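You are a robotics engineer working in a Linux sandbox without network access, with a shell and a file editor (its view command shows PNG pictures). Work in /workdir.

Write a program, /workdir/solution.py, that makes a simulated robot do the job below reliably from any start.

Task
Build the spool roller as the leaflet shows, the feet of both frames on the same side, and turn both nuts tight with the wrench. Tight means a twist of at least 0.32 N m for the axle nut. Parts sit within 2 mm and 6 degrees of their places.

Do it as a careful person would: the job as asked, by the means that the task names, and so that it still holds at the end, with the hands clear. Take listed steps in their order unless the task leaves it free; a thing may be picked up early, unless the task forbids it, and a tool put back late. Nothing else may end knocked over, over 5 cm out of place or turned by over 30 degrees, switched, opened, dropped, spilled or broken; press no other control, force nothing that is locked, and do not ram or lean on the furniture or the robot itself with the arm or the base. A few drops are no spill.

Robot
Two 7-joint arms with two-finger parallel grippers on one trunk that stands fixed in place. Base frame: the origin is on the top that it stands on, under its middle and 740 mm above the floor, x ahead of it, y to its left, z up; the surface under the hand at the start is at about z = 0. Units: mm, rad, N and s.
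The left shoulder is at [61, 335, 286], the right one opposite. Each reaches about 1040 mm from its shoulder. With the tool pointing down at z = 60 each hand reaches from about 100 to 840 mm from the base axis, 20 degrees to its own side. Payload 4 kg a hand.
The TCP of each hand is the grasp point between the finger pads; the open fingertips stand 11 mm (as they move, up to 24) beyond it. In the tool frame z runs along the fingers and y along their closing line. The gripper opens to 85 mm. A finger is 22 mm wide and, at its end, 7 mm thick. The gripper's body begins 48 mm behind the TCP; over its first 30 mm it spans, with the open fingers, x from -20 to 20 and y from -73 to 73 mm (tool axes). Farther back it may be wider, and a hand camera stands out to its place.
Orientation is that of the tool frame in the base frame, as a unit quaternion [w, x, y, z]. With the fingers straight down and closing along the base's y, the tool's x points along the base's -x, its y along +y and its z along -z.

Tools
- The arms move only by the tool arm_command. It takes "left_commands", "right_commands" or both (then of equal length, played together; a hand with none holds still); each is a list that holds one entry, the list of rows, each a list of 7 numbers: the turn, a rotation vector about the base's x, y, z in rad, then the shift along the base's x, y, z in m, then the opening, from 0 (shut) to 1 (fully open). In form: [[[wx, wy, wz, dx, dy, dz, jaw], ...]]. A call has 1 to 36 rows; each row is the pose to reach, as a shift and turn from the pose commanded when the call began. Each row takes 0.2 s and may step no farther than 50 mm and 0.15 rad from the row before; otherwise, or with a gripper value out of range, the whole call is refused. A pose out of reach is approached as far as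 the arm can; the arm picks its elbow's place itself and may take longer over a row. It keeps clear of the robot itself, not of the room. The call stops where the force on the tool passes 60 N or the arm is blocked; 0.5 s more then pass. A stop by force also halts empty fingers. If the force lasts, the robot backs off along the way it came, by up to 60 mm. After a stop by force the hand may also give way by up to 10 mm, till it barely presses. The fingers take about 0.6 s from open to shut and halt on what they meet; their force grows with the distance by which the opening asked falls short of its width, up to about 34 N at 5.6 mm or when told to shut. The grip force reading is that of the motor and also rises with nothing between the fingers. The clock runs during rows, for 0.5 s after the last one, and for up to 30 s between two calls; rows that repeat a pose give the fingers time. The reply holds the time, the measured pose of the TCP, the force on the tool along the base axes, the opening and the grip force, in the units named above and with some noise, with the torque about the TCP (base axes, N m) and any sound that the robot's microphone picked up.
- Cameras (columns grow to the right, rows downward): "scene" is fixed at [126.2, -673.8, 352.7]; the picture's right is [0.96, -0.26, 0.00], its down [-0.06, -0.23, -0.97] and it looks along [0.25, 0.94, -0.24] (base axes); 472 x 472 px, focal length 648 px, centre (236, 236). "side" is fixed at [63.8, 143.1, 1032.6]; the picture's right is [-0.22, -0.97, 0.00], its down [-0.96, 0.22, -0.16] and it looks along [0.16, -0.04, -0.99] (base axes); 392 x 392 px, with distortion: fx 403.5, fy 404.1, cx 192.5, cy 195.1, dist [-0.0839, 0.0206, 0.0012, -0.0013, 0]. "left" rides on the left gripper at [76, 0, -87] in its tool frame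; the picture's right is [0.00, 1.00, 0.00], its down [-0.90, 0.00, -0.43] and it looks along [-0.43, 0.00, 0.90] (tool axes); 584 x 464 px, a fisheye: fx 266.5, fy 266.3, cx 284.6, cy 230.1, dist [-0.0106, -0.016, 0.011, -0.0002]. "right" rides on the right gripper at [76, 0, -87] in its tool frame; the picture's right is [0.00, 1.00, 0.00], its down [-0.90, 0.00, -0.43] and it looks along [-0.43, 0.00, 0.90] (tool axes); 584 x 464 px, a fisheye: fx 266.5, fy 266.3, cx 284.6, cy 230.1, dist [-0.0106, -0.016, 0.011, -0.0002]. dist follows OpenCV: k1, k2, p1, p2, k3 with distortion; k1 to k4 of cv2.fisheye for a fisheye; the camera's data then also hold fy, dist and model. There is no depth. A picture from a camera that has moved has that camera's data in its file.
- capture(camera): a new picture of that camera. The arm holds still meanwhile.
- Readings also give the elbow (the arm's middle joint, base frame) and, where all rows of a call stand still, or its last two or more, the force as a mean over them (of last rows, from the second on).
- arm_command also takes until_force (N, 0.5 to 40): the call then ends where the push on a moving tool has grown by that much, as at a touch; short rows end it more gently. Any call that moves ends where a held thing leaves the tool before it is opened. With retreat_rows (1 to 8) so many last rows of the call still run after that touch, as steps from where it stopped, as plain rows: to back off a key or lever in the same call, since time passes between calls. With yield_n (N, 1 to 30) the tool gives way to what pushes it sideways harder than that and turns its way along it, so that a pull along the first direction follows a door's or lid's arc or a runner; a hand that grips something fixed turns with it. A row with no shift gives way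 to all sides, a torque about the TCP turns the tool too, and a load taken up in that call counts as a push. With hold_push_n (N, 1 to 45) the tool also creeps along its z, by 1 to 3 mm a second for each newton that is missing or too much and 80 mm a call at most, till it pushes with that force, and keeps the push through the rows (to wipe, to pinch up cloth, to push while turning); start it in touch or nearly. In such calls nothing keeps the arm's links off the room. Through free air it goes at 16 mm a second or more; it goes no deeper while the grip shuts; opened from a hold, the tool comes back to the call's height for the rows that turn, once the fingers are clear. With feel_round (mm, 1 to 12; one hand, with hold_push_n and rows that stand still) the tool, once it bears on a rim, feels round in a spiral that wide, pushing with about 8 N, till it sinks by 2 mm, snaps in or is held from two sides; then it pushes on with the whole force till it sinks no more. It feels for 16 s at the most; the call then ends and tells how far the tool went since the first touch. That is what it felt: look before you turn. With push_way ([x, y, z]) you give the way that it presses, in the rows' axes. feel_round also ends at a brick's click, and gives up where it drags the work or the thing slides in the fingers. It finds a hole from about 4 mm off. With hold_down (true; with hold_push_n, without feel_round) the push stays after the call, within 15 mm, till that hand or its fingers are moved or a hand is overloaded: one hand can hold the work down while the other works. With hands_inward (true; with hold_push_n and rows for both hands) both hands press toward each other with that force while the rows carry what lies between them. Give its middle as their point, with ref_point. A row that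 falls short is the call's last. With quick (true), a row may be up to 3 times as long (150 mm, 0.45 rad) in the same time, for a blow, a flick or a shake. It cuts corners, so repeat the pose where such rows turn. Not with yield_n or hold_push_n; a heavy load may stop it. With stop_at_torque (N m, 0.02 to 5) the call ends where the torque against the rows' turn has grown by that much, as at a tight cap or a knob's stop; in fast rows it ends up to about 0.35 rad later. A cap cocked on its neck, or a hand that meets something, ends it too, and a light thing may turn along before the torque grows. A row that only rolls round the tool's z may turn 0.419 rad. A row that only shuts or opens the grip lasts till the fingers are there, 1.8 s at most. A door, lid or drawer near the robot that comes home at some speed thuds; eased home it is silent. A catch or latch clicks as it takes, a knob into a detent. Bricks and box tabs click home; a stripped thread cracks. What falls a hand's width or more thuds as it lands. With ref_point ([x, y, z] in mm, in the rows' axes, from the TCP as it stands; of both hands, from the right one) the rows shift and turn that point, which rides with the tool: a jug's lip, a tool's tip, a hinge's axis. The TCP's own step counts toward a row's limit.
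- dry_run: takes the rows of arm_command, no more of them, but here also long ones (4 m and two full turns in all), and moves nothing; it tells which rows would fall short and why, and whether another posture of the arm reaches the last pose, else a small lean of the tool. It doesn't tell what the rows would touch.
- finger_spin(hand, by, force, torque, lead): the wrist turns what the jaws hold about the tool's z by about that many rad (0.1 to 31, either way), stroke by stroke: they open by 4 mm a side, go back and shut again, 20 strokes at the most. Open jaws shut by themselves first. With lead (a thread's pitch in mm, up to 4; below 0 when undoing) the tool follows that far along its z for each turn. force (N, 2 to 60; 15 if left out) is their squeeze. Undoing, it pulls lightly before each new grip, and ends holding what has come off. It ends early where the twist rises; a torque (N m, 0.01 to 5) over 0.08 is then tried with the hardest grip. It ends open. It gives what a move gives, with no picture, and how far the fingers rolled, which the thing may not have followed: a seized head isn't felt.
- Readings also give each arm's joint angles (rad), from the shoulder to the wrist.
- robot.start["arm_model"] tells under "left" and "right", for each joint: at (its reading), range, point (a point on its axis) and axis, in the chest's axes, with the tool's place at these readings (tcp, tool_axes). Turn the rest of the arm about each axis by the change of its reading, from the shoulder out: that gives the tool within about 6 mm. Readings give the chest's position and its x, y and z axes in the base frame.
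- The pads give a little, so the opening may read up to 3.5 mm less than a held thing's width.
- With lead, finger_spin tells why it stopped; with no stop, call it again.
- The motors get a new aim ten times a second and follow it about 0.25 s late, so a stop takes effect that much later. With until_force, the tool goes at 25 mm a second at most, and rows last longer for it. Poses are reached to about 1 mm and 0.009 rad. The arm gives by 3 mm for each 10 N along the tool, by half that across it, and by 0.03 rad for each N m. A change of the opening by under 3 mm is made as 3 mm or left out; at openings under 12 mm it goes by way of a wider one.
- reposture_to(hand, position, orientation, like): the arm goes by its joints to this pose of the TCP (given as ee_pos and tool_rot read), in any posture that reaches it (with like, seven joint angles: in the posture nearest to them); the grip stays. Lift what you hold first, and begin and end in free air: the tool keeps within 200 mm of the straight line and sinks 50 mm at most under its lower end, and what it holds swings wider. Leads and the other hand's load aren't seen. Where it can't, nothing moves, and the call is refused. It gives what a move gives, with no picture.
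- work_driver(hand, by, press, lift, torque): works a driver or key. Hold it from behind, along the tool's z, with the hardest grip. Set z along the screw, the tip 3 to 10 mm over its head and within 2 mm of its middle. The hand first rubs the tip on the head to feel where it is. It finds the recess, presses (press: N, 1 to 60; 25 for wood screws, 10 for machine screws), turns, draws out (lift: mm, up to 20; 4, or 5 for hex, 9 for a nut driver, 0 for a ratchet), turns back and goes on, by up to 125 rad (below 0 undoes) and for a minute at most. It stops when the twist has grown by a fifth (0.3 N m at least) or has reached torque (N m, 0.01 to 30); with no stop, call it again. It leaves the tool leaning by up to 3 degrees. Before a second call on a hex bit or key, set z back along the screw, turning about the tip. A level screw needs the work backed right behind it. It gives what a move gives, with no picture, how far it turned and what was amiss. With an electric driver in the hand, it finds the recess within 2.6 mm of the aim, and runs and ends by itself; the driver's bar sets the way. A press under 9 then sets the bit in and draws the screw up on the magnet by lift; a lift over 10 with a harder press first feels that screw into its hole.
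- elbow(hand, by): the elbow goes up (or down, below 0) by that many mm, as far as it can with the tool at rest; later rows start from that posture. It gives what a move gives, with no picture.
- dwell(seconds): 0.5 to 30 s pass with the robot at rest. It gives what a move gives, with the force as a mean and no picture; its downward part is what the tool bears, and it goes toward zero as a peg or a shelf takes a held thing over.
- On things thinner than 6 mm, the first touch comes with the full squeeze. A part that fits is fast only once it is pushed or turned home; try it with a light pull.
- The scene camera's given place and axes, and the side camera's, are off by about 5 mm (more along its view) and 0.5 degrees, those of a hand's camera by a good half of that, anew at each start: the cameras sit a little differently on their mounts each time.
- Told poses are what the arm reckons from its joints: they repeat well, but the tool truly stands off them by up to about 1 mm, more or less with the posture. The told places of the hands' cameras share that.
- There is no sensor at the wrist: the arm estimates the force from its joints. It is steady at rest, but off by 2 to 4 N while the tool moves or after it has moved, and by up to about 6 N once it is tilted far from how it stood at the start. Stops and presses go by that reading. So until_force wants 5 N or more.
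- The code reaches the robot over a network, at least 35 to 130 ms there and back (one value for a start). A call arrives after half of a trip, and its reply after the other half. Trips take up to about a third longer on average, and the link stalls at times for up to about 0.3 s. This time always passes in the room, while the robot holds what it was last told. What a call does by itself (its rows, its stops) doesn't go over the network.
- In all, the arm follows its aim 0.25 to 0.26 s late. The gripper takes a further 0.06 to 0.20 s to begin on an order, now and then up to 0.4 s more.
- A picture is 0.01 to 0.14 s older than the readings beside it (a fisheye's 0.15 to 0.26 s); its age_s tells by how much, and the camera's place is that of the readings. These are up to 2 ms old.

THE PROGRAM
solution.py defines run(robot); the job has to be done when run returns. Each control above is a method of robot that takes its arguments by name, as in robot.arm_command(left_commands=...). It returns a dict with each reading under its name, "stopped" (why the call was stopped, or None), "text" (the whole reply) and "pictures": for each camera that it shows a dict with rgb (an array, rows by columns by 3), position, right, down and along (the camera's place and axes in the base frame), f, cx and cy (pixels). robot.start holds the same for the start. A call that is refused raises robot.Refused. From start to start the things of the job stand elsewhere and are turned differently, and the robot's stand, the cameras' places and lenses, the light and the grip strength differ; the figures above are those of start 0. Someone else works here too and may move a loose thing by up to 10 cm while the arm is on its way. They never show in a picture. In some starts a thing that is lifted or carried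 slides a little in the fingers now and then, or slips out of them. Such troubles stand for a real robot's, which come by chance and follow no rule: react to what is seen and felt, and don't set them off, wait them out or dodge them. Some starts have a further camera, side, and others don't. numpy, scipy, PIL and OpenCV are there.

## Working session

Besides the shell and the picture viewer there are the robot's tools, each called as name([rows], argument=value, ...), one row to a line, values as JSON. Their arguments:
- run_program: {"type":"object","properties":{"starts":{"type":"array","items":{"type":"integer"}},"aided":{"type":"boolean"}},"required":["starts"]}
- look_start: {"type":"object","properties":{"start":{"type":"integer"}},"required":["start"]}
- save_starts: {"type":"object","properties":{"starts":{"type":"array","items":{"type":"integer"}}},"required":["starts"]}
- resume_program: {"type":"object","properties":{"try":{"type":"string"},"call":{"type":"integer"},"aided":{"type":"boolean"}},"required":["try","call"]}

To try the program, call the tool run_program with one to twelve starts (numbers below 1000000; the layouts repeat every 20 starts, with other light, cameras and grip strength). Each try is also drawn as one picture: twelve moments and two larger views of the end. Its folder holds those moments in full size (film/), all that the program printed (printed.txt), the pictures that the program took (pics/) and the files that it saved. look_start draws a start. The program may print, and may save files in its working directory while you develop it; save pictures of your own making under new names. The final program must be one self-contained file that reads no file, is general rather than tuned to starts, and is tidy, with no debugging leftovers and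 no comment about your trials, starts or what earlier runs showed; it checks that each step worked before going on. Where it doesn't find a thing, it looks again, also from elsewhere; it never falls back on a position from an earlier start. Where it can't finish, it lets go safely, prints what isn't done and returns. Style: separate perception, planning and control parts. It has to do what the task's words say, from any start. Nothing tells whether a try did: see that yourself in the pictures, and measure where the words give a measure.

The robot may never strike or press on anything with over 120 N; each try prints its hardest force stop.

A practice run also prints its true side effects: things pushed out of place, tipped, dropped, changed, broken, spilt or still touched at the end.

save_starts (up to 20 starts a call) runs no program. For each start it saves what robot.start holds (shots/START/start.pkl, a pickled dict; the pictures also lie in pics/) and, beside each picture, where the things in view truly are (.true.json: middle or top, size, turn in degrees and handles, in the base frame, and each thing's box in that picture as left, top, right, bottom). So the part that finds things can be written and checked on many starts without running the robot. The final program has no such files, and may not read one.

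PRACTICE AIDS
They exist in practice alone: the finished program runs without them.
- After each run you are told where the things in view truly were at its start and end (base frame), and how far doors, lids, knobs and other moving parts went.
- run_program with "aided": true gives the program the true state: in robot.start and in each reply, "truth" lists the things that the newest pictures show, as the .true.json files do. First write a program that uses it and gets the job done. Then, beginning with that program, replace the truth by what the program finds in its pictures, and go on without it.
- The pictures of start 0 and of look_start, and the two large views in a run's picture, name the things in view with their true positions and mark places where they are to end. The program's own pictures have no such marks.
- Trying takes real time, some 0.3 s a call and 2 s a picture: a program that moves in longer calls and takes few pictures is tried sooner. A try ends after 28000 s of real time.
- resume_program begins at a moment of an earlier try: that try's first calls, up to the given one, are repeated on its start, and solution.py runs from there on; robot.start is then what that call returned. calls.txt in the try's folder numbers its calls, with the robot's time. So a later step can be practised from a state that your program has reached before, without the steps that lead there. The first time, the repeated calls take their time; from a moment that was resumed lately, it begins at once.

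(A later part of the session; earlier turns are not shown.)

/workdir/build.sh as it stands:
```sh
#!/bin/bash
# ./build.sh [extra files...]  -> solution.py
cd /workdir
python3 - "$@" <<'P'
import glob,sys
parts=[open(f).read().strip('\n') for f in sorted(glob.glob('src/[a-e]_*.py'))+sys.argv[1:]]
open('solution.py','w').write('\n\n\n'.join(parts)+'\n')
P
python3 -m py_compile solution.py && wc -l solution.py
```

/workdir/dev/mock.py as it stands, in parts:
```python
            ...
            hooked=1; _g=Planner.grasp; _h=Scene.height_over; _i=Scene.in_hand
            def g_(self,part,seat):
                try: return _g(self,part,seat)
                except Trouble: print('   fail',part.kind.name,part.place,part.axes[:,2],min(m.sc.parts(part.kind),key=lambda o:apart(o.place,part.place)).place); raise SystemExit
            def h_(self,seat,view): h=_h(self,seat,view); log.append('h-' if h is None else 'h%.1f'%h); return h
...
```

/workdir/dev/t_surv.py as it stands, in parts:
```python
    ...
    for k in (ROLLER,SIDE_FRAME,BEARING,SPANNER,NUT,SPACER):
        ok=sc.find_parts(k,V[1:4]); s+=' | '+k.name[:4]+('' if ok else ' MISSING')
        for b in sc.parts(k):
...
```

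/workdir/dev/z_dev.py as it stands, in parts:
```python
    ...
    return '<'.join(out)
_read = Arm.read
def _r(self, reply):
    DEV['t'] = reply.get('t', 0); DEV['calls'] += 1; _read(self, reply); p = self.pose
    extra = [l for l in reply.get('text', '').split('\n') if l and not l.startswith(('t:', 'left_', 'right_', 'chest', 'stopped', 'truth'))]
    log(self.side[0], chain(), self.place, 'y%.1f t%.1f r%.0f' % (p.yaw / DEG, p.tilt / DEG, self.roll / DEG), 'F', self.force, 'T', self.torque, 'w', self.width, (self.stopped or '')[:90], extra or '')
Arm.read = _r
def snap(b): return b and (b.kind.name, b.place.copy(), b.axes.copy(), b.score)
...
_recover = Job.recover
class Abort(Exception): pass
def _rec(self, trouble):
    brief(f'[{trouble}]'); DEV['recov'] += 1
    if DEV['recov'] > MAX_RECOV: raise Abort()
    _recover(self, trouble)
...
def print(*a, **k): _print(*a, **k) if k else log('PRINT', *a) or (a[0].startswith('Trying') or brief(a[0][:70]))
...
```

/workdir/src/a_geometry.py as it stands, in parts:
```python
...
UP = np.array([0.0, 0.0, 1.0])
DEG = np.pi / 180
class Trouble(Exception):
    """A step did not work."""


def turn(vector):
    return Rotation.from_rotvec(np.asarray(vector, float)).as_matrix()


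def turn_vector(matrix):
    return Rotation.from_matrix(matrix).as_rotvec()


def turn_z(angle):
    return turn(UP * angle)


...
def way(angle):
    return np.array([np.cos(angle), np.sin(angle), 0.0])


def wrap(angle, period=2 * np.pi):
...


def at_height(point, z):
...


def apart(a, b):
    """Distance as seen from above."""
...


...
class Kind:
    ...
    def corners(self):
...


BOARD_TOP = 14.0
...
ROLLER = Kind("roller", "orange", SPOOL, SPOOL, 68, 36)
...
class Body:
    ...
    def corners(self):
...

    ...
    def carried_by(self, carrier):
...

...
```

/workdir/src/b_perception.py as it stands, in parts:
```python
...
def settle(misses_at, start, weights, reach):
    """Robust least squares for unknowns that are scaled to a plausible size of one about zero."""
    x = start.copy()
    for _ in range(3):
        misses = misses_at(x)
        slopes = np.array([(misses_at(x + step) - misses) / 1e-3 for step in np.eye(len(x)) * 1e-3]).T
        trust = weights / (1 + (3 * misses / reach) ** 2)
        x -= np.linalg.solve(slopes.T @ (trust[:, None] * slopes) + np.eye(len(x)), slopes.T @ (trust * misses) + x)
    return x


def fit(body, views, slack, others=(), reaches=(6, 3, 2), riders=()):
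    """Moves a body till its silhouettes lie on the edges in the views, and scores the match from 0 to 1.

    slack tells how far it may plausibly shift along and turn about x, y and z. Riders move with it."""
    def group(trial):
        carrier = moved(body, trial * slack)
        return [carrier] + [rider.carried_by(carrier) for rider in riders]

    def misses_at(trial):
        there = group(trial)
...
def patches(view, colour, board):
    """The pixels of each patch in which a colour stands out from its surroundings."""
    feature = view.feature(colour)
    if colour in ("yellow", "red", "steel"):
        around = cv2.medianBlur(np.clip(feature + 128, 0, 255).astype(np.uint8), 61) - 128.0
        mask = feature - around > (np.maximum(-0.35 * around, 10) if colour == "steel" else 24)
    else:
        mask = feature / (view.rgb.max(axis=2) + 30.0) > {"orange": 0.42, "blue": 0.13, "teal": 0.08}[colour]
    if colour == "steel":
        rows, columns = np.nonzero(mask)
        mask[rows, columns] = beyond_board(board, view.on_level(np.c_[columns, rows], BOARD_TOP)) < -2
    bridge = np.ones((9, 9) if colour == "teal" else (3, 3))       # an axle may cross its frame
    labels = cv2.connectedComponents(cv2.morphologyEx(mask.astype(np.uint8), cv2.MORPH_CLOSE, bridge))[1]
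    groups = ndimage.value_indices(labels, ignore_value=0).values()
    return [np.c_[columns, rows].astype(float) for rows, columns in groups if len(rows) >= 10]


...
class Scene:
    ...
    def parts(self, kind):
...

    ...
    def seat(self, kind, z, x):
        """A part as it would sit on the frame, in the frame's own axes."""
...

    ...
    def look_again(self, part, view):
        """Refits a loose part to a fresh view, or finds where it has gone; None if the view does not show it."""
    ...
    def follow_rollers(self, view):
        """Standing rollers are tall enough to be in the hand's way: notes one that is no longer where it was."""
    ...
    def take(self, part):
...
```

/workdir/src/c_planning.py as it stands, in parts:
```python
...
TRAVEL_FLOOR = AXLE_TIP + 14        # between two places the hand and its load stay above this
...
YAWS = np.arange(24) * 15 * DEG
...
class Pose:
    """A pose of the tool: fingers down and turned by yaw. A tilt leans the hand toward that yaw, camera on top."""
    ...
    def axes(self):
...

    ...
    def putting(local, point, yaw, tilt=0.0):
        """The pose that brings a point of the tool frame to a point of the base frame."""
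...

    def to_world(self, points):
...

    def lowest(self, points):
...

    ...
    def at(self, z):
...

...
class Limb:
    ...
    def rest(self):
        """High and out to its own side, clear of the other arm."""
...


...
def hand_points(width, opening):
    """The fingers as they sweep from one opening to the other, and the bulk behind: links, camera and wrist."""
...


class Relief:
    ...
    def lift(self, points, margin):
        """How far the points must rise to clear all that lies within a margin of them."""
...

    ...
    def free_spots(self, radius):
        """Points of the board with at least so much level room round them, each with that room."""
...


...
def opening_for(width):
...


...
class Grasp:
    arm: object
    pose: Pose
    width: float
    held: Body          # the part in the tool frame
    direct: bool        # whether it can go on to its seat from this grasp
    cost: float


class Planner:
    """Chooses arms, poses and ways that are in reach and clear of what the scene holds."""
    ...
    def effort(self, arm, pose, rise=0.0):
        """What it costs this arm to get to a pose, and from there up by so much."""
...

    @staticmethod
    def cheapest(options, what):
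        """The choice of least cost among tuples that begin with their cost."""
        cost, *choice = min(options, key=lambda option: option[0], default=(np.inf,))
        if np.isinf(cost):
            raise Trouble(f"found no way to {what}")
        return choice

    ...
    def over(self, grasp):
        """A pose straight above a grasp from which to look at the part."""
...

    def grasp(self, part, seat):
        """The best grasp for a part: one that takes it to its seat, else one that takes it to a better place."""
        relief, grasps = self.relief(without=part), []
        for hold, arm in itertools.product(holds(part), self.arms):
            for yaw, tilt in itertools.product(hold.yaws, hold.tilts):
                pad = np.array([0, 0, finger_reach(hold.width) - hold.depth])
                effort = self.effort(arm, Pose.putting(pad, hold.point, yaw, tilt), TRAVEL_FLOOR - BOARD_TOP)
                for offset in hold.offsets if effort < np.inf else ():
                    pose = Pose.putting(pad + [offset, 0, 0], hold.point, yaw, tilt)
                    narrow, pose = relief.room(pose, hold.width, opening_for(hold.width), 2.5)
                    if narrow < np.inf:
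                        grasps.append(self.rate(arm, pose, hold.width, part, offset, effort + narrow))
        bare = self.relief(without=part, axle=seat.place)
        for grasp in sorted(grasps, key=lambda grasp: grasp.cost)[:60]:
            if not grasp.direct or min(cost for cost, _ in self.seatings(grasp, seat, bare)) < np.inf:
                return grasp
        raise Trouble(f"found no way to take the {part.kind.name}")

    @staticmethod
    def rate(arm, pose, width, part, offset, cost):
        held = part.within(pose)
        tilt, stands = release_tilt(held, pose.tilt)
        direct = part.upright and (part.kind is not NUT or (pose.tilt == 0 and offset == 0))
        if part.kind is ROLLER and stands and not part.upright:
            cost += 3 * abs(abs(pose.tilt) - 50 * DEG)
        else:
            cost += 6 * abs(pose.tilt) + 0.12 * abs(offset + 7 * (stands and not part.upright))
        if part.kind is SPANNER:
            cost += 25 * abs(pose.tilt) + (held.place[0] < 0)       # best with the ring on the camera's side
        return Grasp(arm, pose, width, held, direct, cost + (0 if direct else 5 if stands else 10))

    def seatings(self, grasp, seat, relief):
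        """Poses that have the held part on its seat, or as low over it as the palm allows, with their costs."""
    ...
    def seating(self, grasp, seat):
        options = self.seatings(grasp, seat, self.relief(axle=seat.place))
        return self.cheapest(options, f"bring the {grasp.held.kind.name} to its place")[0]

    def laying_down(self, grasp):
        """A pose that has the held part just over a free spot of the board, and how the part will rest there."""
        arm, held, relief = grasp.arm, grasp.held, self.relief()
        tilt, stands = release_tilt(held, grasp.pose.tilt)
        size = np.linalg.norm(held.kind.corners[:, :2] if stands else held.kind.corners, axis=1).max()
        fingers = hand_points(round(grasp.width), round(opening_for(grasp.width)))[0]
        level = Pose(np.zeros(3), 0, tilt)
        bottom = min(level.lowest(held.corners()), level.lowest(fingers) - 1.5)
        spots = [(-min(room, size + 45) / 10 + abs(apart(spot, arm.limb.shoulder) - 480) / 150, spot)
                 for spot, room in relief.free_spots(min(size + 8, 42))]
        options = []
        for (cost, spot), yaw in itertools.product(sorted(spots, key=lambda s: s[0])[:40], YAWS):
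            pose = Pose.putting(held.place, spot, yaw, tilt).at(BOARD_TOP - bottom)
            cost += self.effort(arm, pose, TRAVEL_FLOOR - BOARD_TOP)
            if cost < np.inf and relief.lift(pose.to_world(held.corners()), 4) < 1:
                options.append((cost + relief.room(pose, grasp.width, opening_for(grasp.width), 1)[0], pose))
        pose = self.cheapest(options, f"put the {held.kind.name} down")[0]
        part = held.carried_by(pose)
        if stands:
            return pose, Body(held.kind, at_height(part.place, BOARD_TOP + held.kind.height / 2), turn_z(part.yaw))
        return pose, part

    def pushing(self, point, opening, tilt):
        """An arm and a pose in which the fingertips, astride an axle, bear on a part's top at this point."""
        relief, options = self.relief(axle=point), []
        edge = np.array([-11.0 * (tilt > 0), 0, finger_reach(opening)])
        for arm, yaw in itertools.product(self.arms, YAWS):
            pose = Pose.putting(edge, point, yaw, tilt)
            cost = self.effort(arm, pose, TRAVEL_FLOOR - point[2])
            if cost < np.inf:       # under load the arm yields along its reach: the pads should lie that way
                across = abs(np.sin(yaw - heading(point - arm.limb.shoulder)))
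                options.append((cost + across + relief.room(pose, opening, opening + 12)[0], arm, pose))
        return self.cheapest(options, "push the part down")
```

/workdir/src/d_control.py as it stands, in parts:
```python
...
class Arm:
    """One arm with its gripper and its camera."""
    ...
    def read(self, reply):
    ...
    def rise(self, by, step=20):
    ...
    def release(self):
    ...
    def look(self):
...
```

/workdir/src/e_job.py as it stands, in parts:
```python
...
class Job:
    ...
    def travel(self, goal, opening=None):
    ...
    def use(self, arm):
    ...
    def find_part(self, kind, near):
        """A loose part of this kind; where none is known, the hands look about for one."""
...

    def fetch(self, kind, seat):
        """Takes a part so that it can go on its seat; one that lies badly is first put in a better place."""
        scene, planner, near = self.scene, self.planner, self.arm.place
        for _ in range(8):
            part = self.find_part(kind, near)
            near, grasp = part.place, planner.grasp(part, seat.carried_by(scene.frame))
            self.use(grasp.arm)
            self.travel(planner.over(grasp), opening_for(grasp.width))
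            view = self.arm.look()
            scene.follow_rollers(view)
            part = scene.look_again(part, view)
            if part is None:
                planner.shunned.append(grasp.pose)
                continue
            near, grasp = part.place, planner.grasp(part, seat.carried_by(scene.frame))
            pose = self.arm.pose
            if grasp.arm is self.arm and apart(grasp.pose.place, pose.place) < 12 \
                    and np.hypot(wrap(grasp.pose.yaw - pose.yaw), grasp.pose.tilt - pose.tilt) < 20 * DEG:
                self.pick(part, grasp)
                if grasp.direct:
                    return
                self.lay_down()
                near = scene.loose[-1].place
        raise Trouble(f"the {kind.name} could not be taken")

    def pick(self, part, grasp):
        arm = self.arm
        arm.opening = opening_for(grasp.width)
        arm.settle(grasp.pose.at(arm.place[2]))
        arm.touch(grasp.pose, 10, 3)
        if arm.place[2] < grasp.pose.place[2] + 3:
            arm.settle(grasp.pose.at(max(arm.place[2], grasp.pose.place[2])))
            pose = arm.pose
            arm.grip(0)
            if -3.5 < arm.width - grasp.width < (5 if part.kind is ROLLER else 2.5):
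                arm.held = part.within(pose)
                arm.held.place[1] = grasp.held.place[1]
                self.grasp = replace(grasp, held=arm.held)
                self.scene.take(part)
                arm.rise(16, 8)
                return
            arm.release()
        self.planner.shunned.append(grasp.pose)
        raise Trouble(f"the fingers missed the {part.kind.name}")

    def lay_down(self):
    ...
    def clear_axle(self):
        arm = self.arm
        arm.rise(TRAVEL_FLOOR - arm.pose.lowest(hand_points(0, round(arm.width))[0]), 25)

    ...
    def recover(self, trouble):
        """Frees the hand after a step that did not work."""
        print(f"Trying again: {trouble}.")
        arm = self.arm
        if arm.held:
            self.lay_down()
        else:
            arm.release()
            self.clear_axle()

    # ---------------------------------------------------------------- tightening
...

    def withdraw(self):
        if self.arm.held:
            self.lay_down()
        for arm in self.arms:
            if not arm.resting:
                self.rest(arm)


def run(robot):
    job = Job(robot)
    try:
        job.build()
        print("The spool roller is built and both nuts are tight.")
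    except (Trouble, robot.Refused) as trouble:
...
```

```bash
cd /workdir && python3 - <<'E'
import re
def sub(f,a,b):
    s=open(f).read(); assert s.count(a)==1,(f,a,s.count(a)); open(f,'w').write(s.replace(a,b))
A,B,C,D,J='src/a_geometry.py','src/b_perception.py','src/c_planning.py','src/d_control.py','src/e_job.py'
sub(A,'''    """A step did not work."""
''','''    """A step did not work."""


class NoRoom(Trouble):
    """No pose is both in reach and clear for what is to be done at a place."""

    def __init__(self, what, place):
        super().__init__(f"found no way to {what}")
        self.place = place
''')
sub(B,'''.astype(np.uint8), 61) - 128.0
''','''.astype(np.uint8), 61) - 128.0
        if colour == "yellow":      # against the table, the board's wood is yellowish too
            around = np.maximum(around, ndimage.maximum_filter(around, 61) - 10)
''')
sub(C,'''    def cheapest(options, what):''','''    def cheapest(options, what, place=None):''')
sub(C,'''            raise Trouble(f"found no way to {what}")
        return choice''','''            raise NoRoom(what, place)
        return choice''')
sub(C,'''    def grasp(self, part, seat):
        """The best grasp for a part: one that takes it to its seat, else one that takes it to a better place."""
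        relief, grasps = self.relief(without=part), []
        for hold, arm in''','''    def grasps(self, part, relief):
        for hold, arm in''')
sub(C,'''                        grasps.append(self.rate(arm, pose, hold.width, part, offset, effort + narrow))
        bare = self.relief(without=part, axle=seat.place)
        for grasp in sorted(grasps, key=lambda grasp: grasp.cost)[:60]:
            if not grasp.direct or min(cost for cost, _ in self.seatings(grasp, seat, bare)) < np.inf:
                return grasp
        raise Trouble(f"found no way to take the {part.kind.name}")
''','''                        yield self.rate(arm, pose, hold.width, part, offset, effort + narrow)

    def grasp(self, part, seat=None):
        """The best grasp for a part: one that takes it to its seat, else one that takes it to a better place."""
        grasps = sorted(self.grasps(part, self.relief(without=part)), key=lambda grasp: grasp.cost)
        bare = seat and self.relief(without=part, axle=seat.place)
        for grasp in grasps[:60]:
            if not (seat and grasp.direct) or min(cost for cost, _ in self.seatings(grasp, seat, bare)) < np.inf:
                return grasp
        raise NoRoom(f"take the {part.kind.name}", (seat if grasps else part).place)
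''')
sub(C,'''        return Grasp(arm, pose, width, held, direct, cost + (0 if direct else 5 if stands else 10))''',
'''        return Grasp(arm, pose, width, held, direct, stands, cost + (0 if direct else 5 if stands else 10))''')
sub(C,'''    cost: float


class Planner''','''    stands: bool        # whether it can be put down upright
    cost: float


class Planner''')
sub(C,'''f"bring the {grasp.held.kind.name} to its place")[0]''','''f"bring the {grasp.held.kind.name} to its place", seat.place)[0]''')
s=open(C).read(); i=s.index('        spots = [(-min(room'); j=s.index('    def pushing(')
s=s[:i]+'''        spots = [(-min(room, size + 45) / 10 + abs(apart(spot, arm.limb.shoulder) - 480) / 150
                  + max(190 - apart(spot, self.scene.frame.place), 0) / 30 * (held.kind is ROLLER), spot)
                 for spot, room in relief.free_spots(min(size + 8, 42))]
        options = []
        for (cost, spot), yaw in itertools.product(sorted(spots, key=lambda s: s[0])[:60], YAWS):
            pose = Pose.putting(held.place, spot, yaw, tilt).at(BOARD_TOP - bottom)
            cost += self.effort(arm, pose, TRAVEL_FLOOR - BOARD_TOP)
            if cost < np.inf and relief.lift(pose.to_world(held.corners()), 4) < 1:
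                options.append((cost + relief.room(pose, grasp.width, opening_for(grasp.width), 1)[0], pose))
        options = sorted((option for option in options if option[0] < np.inf), key=lambda option: option[0])
        for _, pose in options[:150]:
            part = held.carried_by(pose)
            if stands:
                return pose, Body(held.kind, at_height(part.place, BOARD_TOP + held.kind.height / 2), turn_z(part.yaw))
            if self.can_stand_up(part, relief):
                return pose, part
        pose = self.cheapest(options, f"put the {held.kind.name} down")[0]
        return pose, held.carried_by(pose)

    def can_stand_up(self, part, relief):
        """Whether a lying part can be taken so that it stands when it is put down, even if it rolls a little."""
        rolled = (replace(part, place=part.place + aside * np.cross(UP, part.axes[:, 2])) for aside in (0, -8, 8))
        return all(any(grasp.stands and grasp.cost < 12 for grasp in self.grasps(body, relief)) for body in rolled)

'''+s[j:]
s=s.replace('''"push the part down")''','''"push the part down", point)''')
open(C,'w').write(s)

sub(J,'''    def fetch(self, kind, seat):
        """Takes a part so that it can go on its seat; one that lies badly is first put in a better place."""
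        scene, planner, near = self.scene, self.planner, self.arm.place
        for _ in range(8):
            part = self.find_part(kind, near)
            near, grasp = part.place, planner.grasp(part, seat.carried_by(scene.frame))
            self.use(grasp.arm)
            self.travel(planner.over(grasp), opening_for(grasp.width))
            view = self.arm.look()
            scene.follow_rollers(view)
            part = scene.look_again(part, view)
            if part is None:
                planner.shunned.append(grasp.pose)
                continue
            near, grasp = part.place, planner.grasp(part, seat.carried_by(scene.frame))
            pose = self.arm.pose
            if grasp.arm is self.arm and apart(grasp.pose.place, pose.place) < 12 \\
                    and np.hypot(wrap(grasp.pose.yaw - pose.yaw), grasp.pose.tilt - pose.tilt) < 20 * DEG:
                self.pick(part, grasp)
                if grasp.direct:
                    return
                self.lay_down()
                near = scene.loose[-1].place
        raise Trouble(f"the {kind.name} could not be taken")
''','''    def take(self, kind, near, seat=None):
        """Takes the part of a kind that is nearest to a place, after a fresh look at it from above."""
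        scene, planner = self.scene, self.planner
        for _ in range(6):
            part = self.find_part(kind, near)
            near, grasp = part.place, planner.grasp(part, seat and seat.carried_by(scene.frame))
            self.use(grasp.arm)
            self.travel(planner.over(grasp), opening_for(grasp.width))
            view = self.arm.look()
            scene.follow_rollers(view)
            part = scene.look_again(part, view)
            if part is None:
                planner.shunned.append(grasp.pose)
                continue
            near, grasp = part.place, planner.grasp(part, seat and seat.carried_by(scene.frame))
            pose = self.arm.pose
            if grasp.arm is self.arm and apart(grasp.pose.place, pose.place) < 12 \\
                    and np.hypot(wrap(grasp.pose.yaw - pose.yaw), grasp.pose.tilt - pose.tilt) < 20 * DEG:
                return self.pick(part, grasp)
        raise Trouble(f"the {kind.name} could not be taken")

    def fetch(self, kind, seat):
        """Takes a part so that it can go on its seat; one that lies badly is first put in a better place."""
        for _ in range(5):
            self.take(kind, self.arm.place, seat)
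            if self.grasp.direct:
                return
            self.lay_down()
        raise Trouble(f"the {kind.name} could not be stood up")

    def make_room(self, place):
        """Moves a roller away that crowds this place."""
        if any(1 < apart(roller.place, place) < 130 for roller in self.scene.parts(ROLLER)):
            self.take(ROLLER, place)
            self.lay_down()
''')
sub(J,'''            arm.release()
        self.planner.shunned.append(grasp.pose)
        raise Trouble(f"the fingers missed''','''            arm.release()
        self.planner.shunned.append(grasp.pose)
        self.scene.loose.remove(part)
        raise Trouble(f"the fingers missed''')
sub(J,'''        if arm.held:
            self.lay_down()
        else:
            arm.release()
            self.clear_axle()
''','''        for _ in range(3):
            try:
                self.free_hand()
                if isinstance(trouble, NoRoom) and trouble.place is not None:
                    self.make_room(trouble.place)
                return
            except Trouble as further:
                print(f"Trying again: {further}.")
        raise trouble

    def free_hand(self):
        if self.arm.held:
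            self.lay_down()
        else:
            self.arm.release()
            self.clear_axle()
''')
sub(J,'''        print(f"Trying again: {trouble}.")
        arm = self.arm
''','''        print(f"Trying again: {trouble}.")
''')
sub(J,'''        arm.rise(TRAVEL_FLOOR - arm.pose.lowest(hand_points(0, round(arm.width))[0]), 25)''',
'''        arm.rise(max(TRAVEL_FLOOR - arm.pose.lowest(hand_points(0, round(arm.width))[0]), 0), 25)''')
sub(J,'''    def withdraw(self):
        if self.arm.held:
            self.lay_down()
        for arm in self.arms:
            if not arm.resting:
                self.rest(arm)
''','''    def withdraw(self):
        """Lets go of what the hand still holds and takes the arms out of the way."""
        for _ in range(3):
            try:
                if self.arm.held:
                    self.lay_down()
                for arm in self.arms:
                    if not arm.resting:
                        self.rest(arm)
                return
            except (Trouble, self.arm.robot.Refused) as trouble:
                print(f"While withdrawing: {trouble}.")
''')
E
cd dev; sed -i 's/def g_(self,part,seat):/def g_(self,part,seat=None):/; s/; raise SystemExit/; raise/' mock.py
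sed -i "s/ok=sc.find_parts(k,V\[1:4\]);/sc.find_parts(k,V[1:4]); ok=len(sc.parts(k))==sc.due(k);/" t_surv.py
(timeout 550 python3 t_surv.py > /tmp/o1 2>&1; timeout 300 python3 mock.py 6 3 >> /tmp/o1 2>&1) & timeout 550 python3 mock.py 4 11 14 7 > /tmp/o2 2>&1; wait; cat /tmp/o1 /tmp/o2
```

```text
100 | roll 81 69 | side 84 | bear 87 86 84 82 | span 57 | nut 77 84 | spac 91 87 82 80 2.5s
101 | roll 79 58 E3.0 | side 87 | bear 84 83 82 78 | span 53 | nut 75 75 | spac 86 76 74 72 2.5s
102 | roll 79 78 | side 88 | bear 89 92 88 84 | span 69 | nut 82 89 | spac 96 93 84 81 2.4s
103 | roll 75 75 | side 87 | bear 84 81 80 77 | span 60 | nut 74 83 | spac 90 84 82 78 2.1s
104 | roll 82 81 | side 88 | bear 86 88 85 83 | span 72 | nut 85 88 | spac 97 90 83 83 2.2s
105 | roll 80 79 E2.2 | side 87 | bear 85 85 84 81 | span 63 | nut 72 77 | spac 84 82 77 76 2.2s
107 | roll 81 78 | side 88 | bear 93 90 87 88 | span 64 | nut 84 88 | spac 94 93 91 89 2.2s
108 | roll 83 81 | side 91 | bear 92 90 88 89 | span 70 | nut 83 90 | spac 96 95 89 89 2.2s
109 | roll 81 77 | side 84 | bear 87 85 85 82 | span 68 | nut 84 85 | spac 89 85 85 84 2.3s
110 | roll 79 72 | side 87 | bear 87 90 89 86 | span 69 | nut 78 86 | spac 90 87 84 70 2.3s
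111 | roll 80 77 | side 89 | bear 84 88 87 84 | span 70 | nut 81 83 | spac 96 91 89 84 2.1s
== layout 6
Trying again: found no way to push the part down.
The spool roller is built and both nuts are tight.
   r:spac i0.2>0.2 h0.2 r:spac i0.1>0.2 h0.3 r:bear i0.2>0.0 h91.4 h-0.6 r:bear i0.2>0.1 h91.5 r:roll h22.3 h-0.8 l:roll i0.0>0.1 h0.1 l:roll i0.1>0.2 h0.3 l:bear/8 i0.0>0.1 h28.9 h0.2 l:bear/-8 i0.0>0.1 h28.7 h-0.2 l:spac i0.2>0.2 h0.3 l:spac i0.2>0.2 h0.3 l:side i0.1>0.1 h0.3 l:nut i0.0>0.0 h0.4 l:nut i0.2>0.2 h0.4 l:span i0.0>0.1 i0.1>0.1
   t 696 calls 439 pics 68 cpu 55 [[26, 34, 65, 96, 104, 112, 120], [26, 34, 65, 96, 104, 112, 120]] {0: np.float64(0.6401094720835746), 1: np.float64(0.64)}
== layout 3
The spool roller is built and both nuts are tight.
   r:spac i0.6>0.1 h0.4 r:spac i0.1>0.1 h0.1 r:bear i0.0>0.1 h91.5 h0.1 r:bear i0.2>0.1 h91.3 h-0.5 r:roll i0.2>0.1 h0.6 r:roll* r:roll*/48 r:roll i0.3>0.2 h0.4 r:bear i0.1>0.1 h28.7 h0.1 r:bear i0.1>0.1 h28.6 h0.0 r:spac i0.1>0.1 h0.2 r:spac/16 i0.0>0.1 h0.2 r:side i0.3>0.1 h0.3 r:nut i0.1>0.2 h0.7 l:nut i0.1>0.3 h0.3 l:span i0.3>0.5 i0.5>0.5
   t 711 calls 444 pics 68 cpu 54 [[26, 34, 65, 96, 104, 112, 120], [26, 34, 65, 96, 104, 112, 120]] {0: np.float64(0.6401094720835746), 1: np.float64(0.64)}
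== layout 4
The spool roller is built and both nuts are tight.
   r:spac i0.4>0.4 h-0.0 r:spac i0.6>0.3 h-0.1 r:bear i0.2>0.4 h91.4 h0.2 r:bear i0.1>0.2 h91.6 h-0.7 l:roll i0.2>0.3 h0.3 l:roll i0.4>0.4 h0.7 l:bear i0.0>0.1 h29.1 h0.2 l:bear/-8 i0.1>0.3 h28.6 h0.2 r:spac i0.3>0.3 h0.3 r:spac i0.7>0.4 h0.5 r:side i0.3>0.1 h0.7 l:nut i0.0>0.0 h0.3 l:nut i0.2>0.3 h1.0 l:span i0.1>0.4 i0.4>0.3
   t 703 calls 435 pics 66 cpu 49 [[26, 34, 65, 96, 104, 112, 120], [26, 34, 65, 96, 104, 112, 120]] {0: np.float64(0.6401094720835746), 1: np.float64(0.64)}
== layout 11
The spool roller is built and both nuts are tight.
   r:spac i0.2>0.2 h0.0 r:spac i0.1>0.1 h-0.1 r:bear i0.2>0.2 h91.5 h-0.1 r:bear i0.2>0.1 h91.6 h-0.5 r:roll i0.0>0.1 h0.1 r:roll* r:roll*/-36 r:roll i0.5>0.3 h0.4 r:bear i0.1>0.1 h28.8 h0.0 r:bear i0.2>0.2 h28.8 h0.0 r:spac i0.1>0.1 h-0.0 r:spac i0.5>0.2 h0.2 r:side/24 i0.4>0.0 h0.3 r:nut*/8 r:nut i0.1>0.1 h0.3 r:nut*/16 r:nut i0.1>0.4 h0.6 r:span i0.3>0.4 i0.4>0.4
   t 729 calls 445 pics 62 cpu 58 [[26, 34, 65, 96, 104, 112, 120], [26, 34, 65, 96, 104, 112, 120]] {0: np.float64(0.64), 1: np.float64(0.64)}
== layout 14
The spool roller is built and both nuts are tight.
   r:spac i0.1>0.1 h0.0 r:spac i0.3>0.3 h-0.0 r:bear i0.1>0.3 h91.4 h-0.1 r:bear i0.1>0.1 h91.3 h-0.5 r:roll i0.1>0.1 h0.7 r:roll i0.4>0.1 h1.0 r:bear i0.1>0.2 h29.0 h-0.0 r:bear i0.3>0.1 h28.8 h0.1 r:spac/-8 i0.1>0.1 h0.2 r:spac i0.0>0.2 h0.2 r:side i0.1>0.1 h0.4 l:nut i0.2>0.2 h0.6 l:nut i0.2>0.2 h1.0 l:span i0.1>0.4 i0.4>0.3
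   t 671 calls 423 pics 67 cpu 47 [[26, 34, 65, 96, 104, 112, 120], [26, 34, 65, 96, 104, 112, 120]] {0: np.float64(0.6401094720835746), 1: np.float64(0.64)}
== layout 7
Trying again: no spanner was found.
Trying again: no spanner was found.
Trying again: no spanner was found.
   !! hits spanner Pose(place=array([269.86, -39.6 ,  40.88]), yaw=np.float64(-4.662621091888669), tilt=np.float64(-0.1398997653843926)) t 1155
Trying again: the fingers missed the spanner.
Trying again: no spanner was found.
Trying again: no spanner was found.
Trying again: no spanner was found.
Not done: the nuts could not be tightened.
   r:spac i22.3>22.3 h- h- h- r:spac/8 i0.4>0.2 h0.1 r:spac i0.3>0.2 h0.1 r:bear i0.2>0.2 h91.3 h0.4 r:bear i0.1>0.2 h91.4 h-0.3 r:roll*/48 r:roll/8 i0.2>0.3 h0.7 r:roll i0.2>0.2 h0.8 r:bear i0.1>0.2 h28.8 h-0.1 r:bear i0.1>0.3 h28.8 h0.0 r:spac i0.4>0.1 h0.1 r:spac i0.4>0.3 h0.3 r:side i0.3>0.1 h0.4 r:nut i0.1>0.4 h0.8 l:nut i0.2>0.4 h0.9 l:span/-8
   t 1550 calls 792 pics 219 cpu 129 [[26, 34, 65, 96, 104, 112, 120], [26, 34, 65, 96, 104, 112, 120]] {}
```

```bash
cd /workdir && python3 - <<'E'
s=open('dev/z_dev.py').read()
s=s.replace("class Abort(Exception): pass\n","")
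s=s.replace("_read = Arm.read\n","class Abort(Exception): pass\nT0 = time.time(); WALL = 75 * 60\n_read = Arm.read\n")
s=s.replace("(self.stopped or '')[:90], extra or '')\n","(self.stopped or '')[:90], extra or '', 'W%.0f' % (time.time() - T0))\n    if time.time() - T0 > WALL: raise Abort()\n")
open('dev/z_dev.py','w').write(s)
E
./build.sh dev/z_dev.py dev/y1.py
```

```text
1829 solution.py
```

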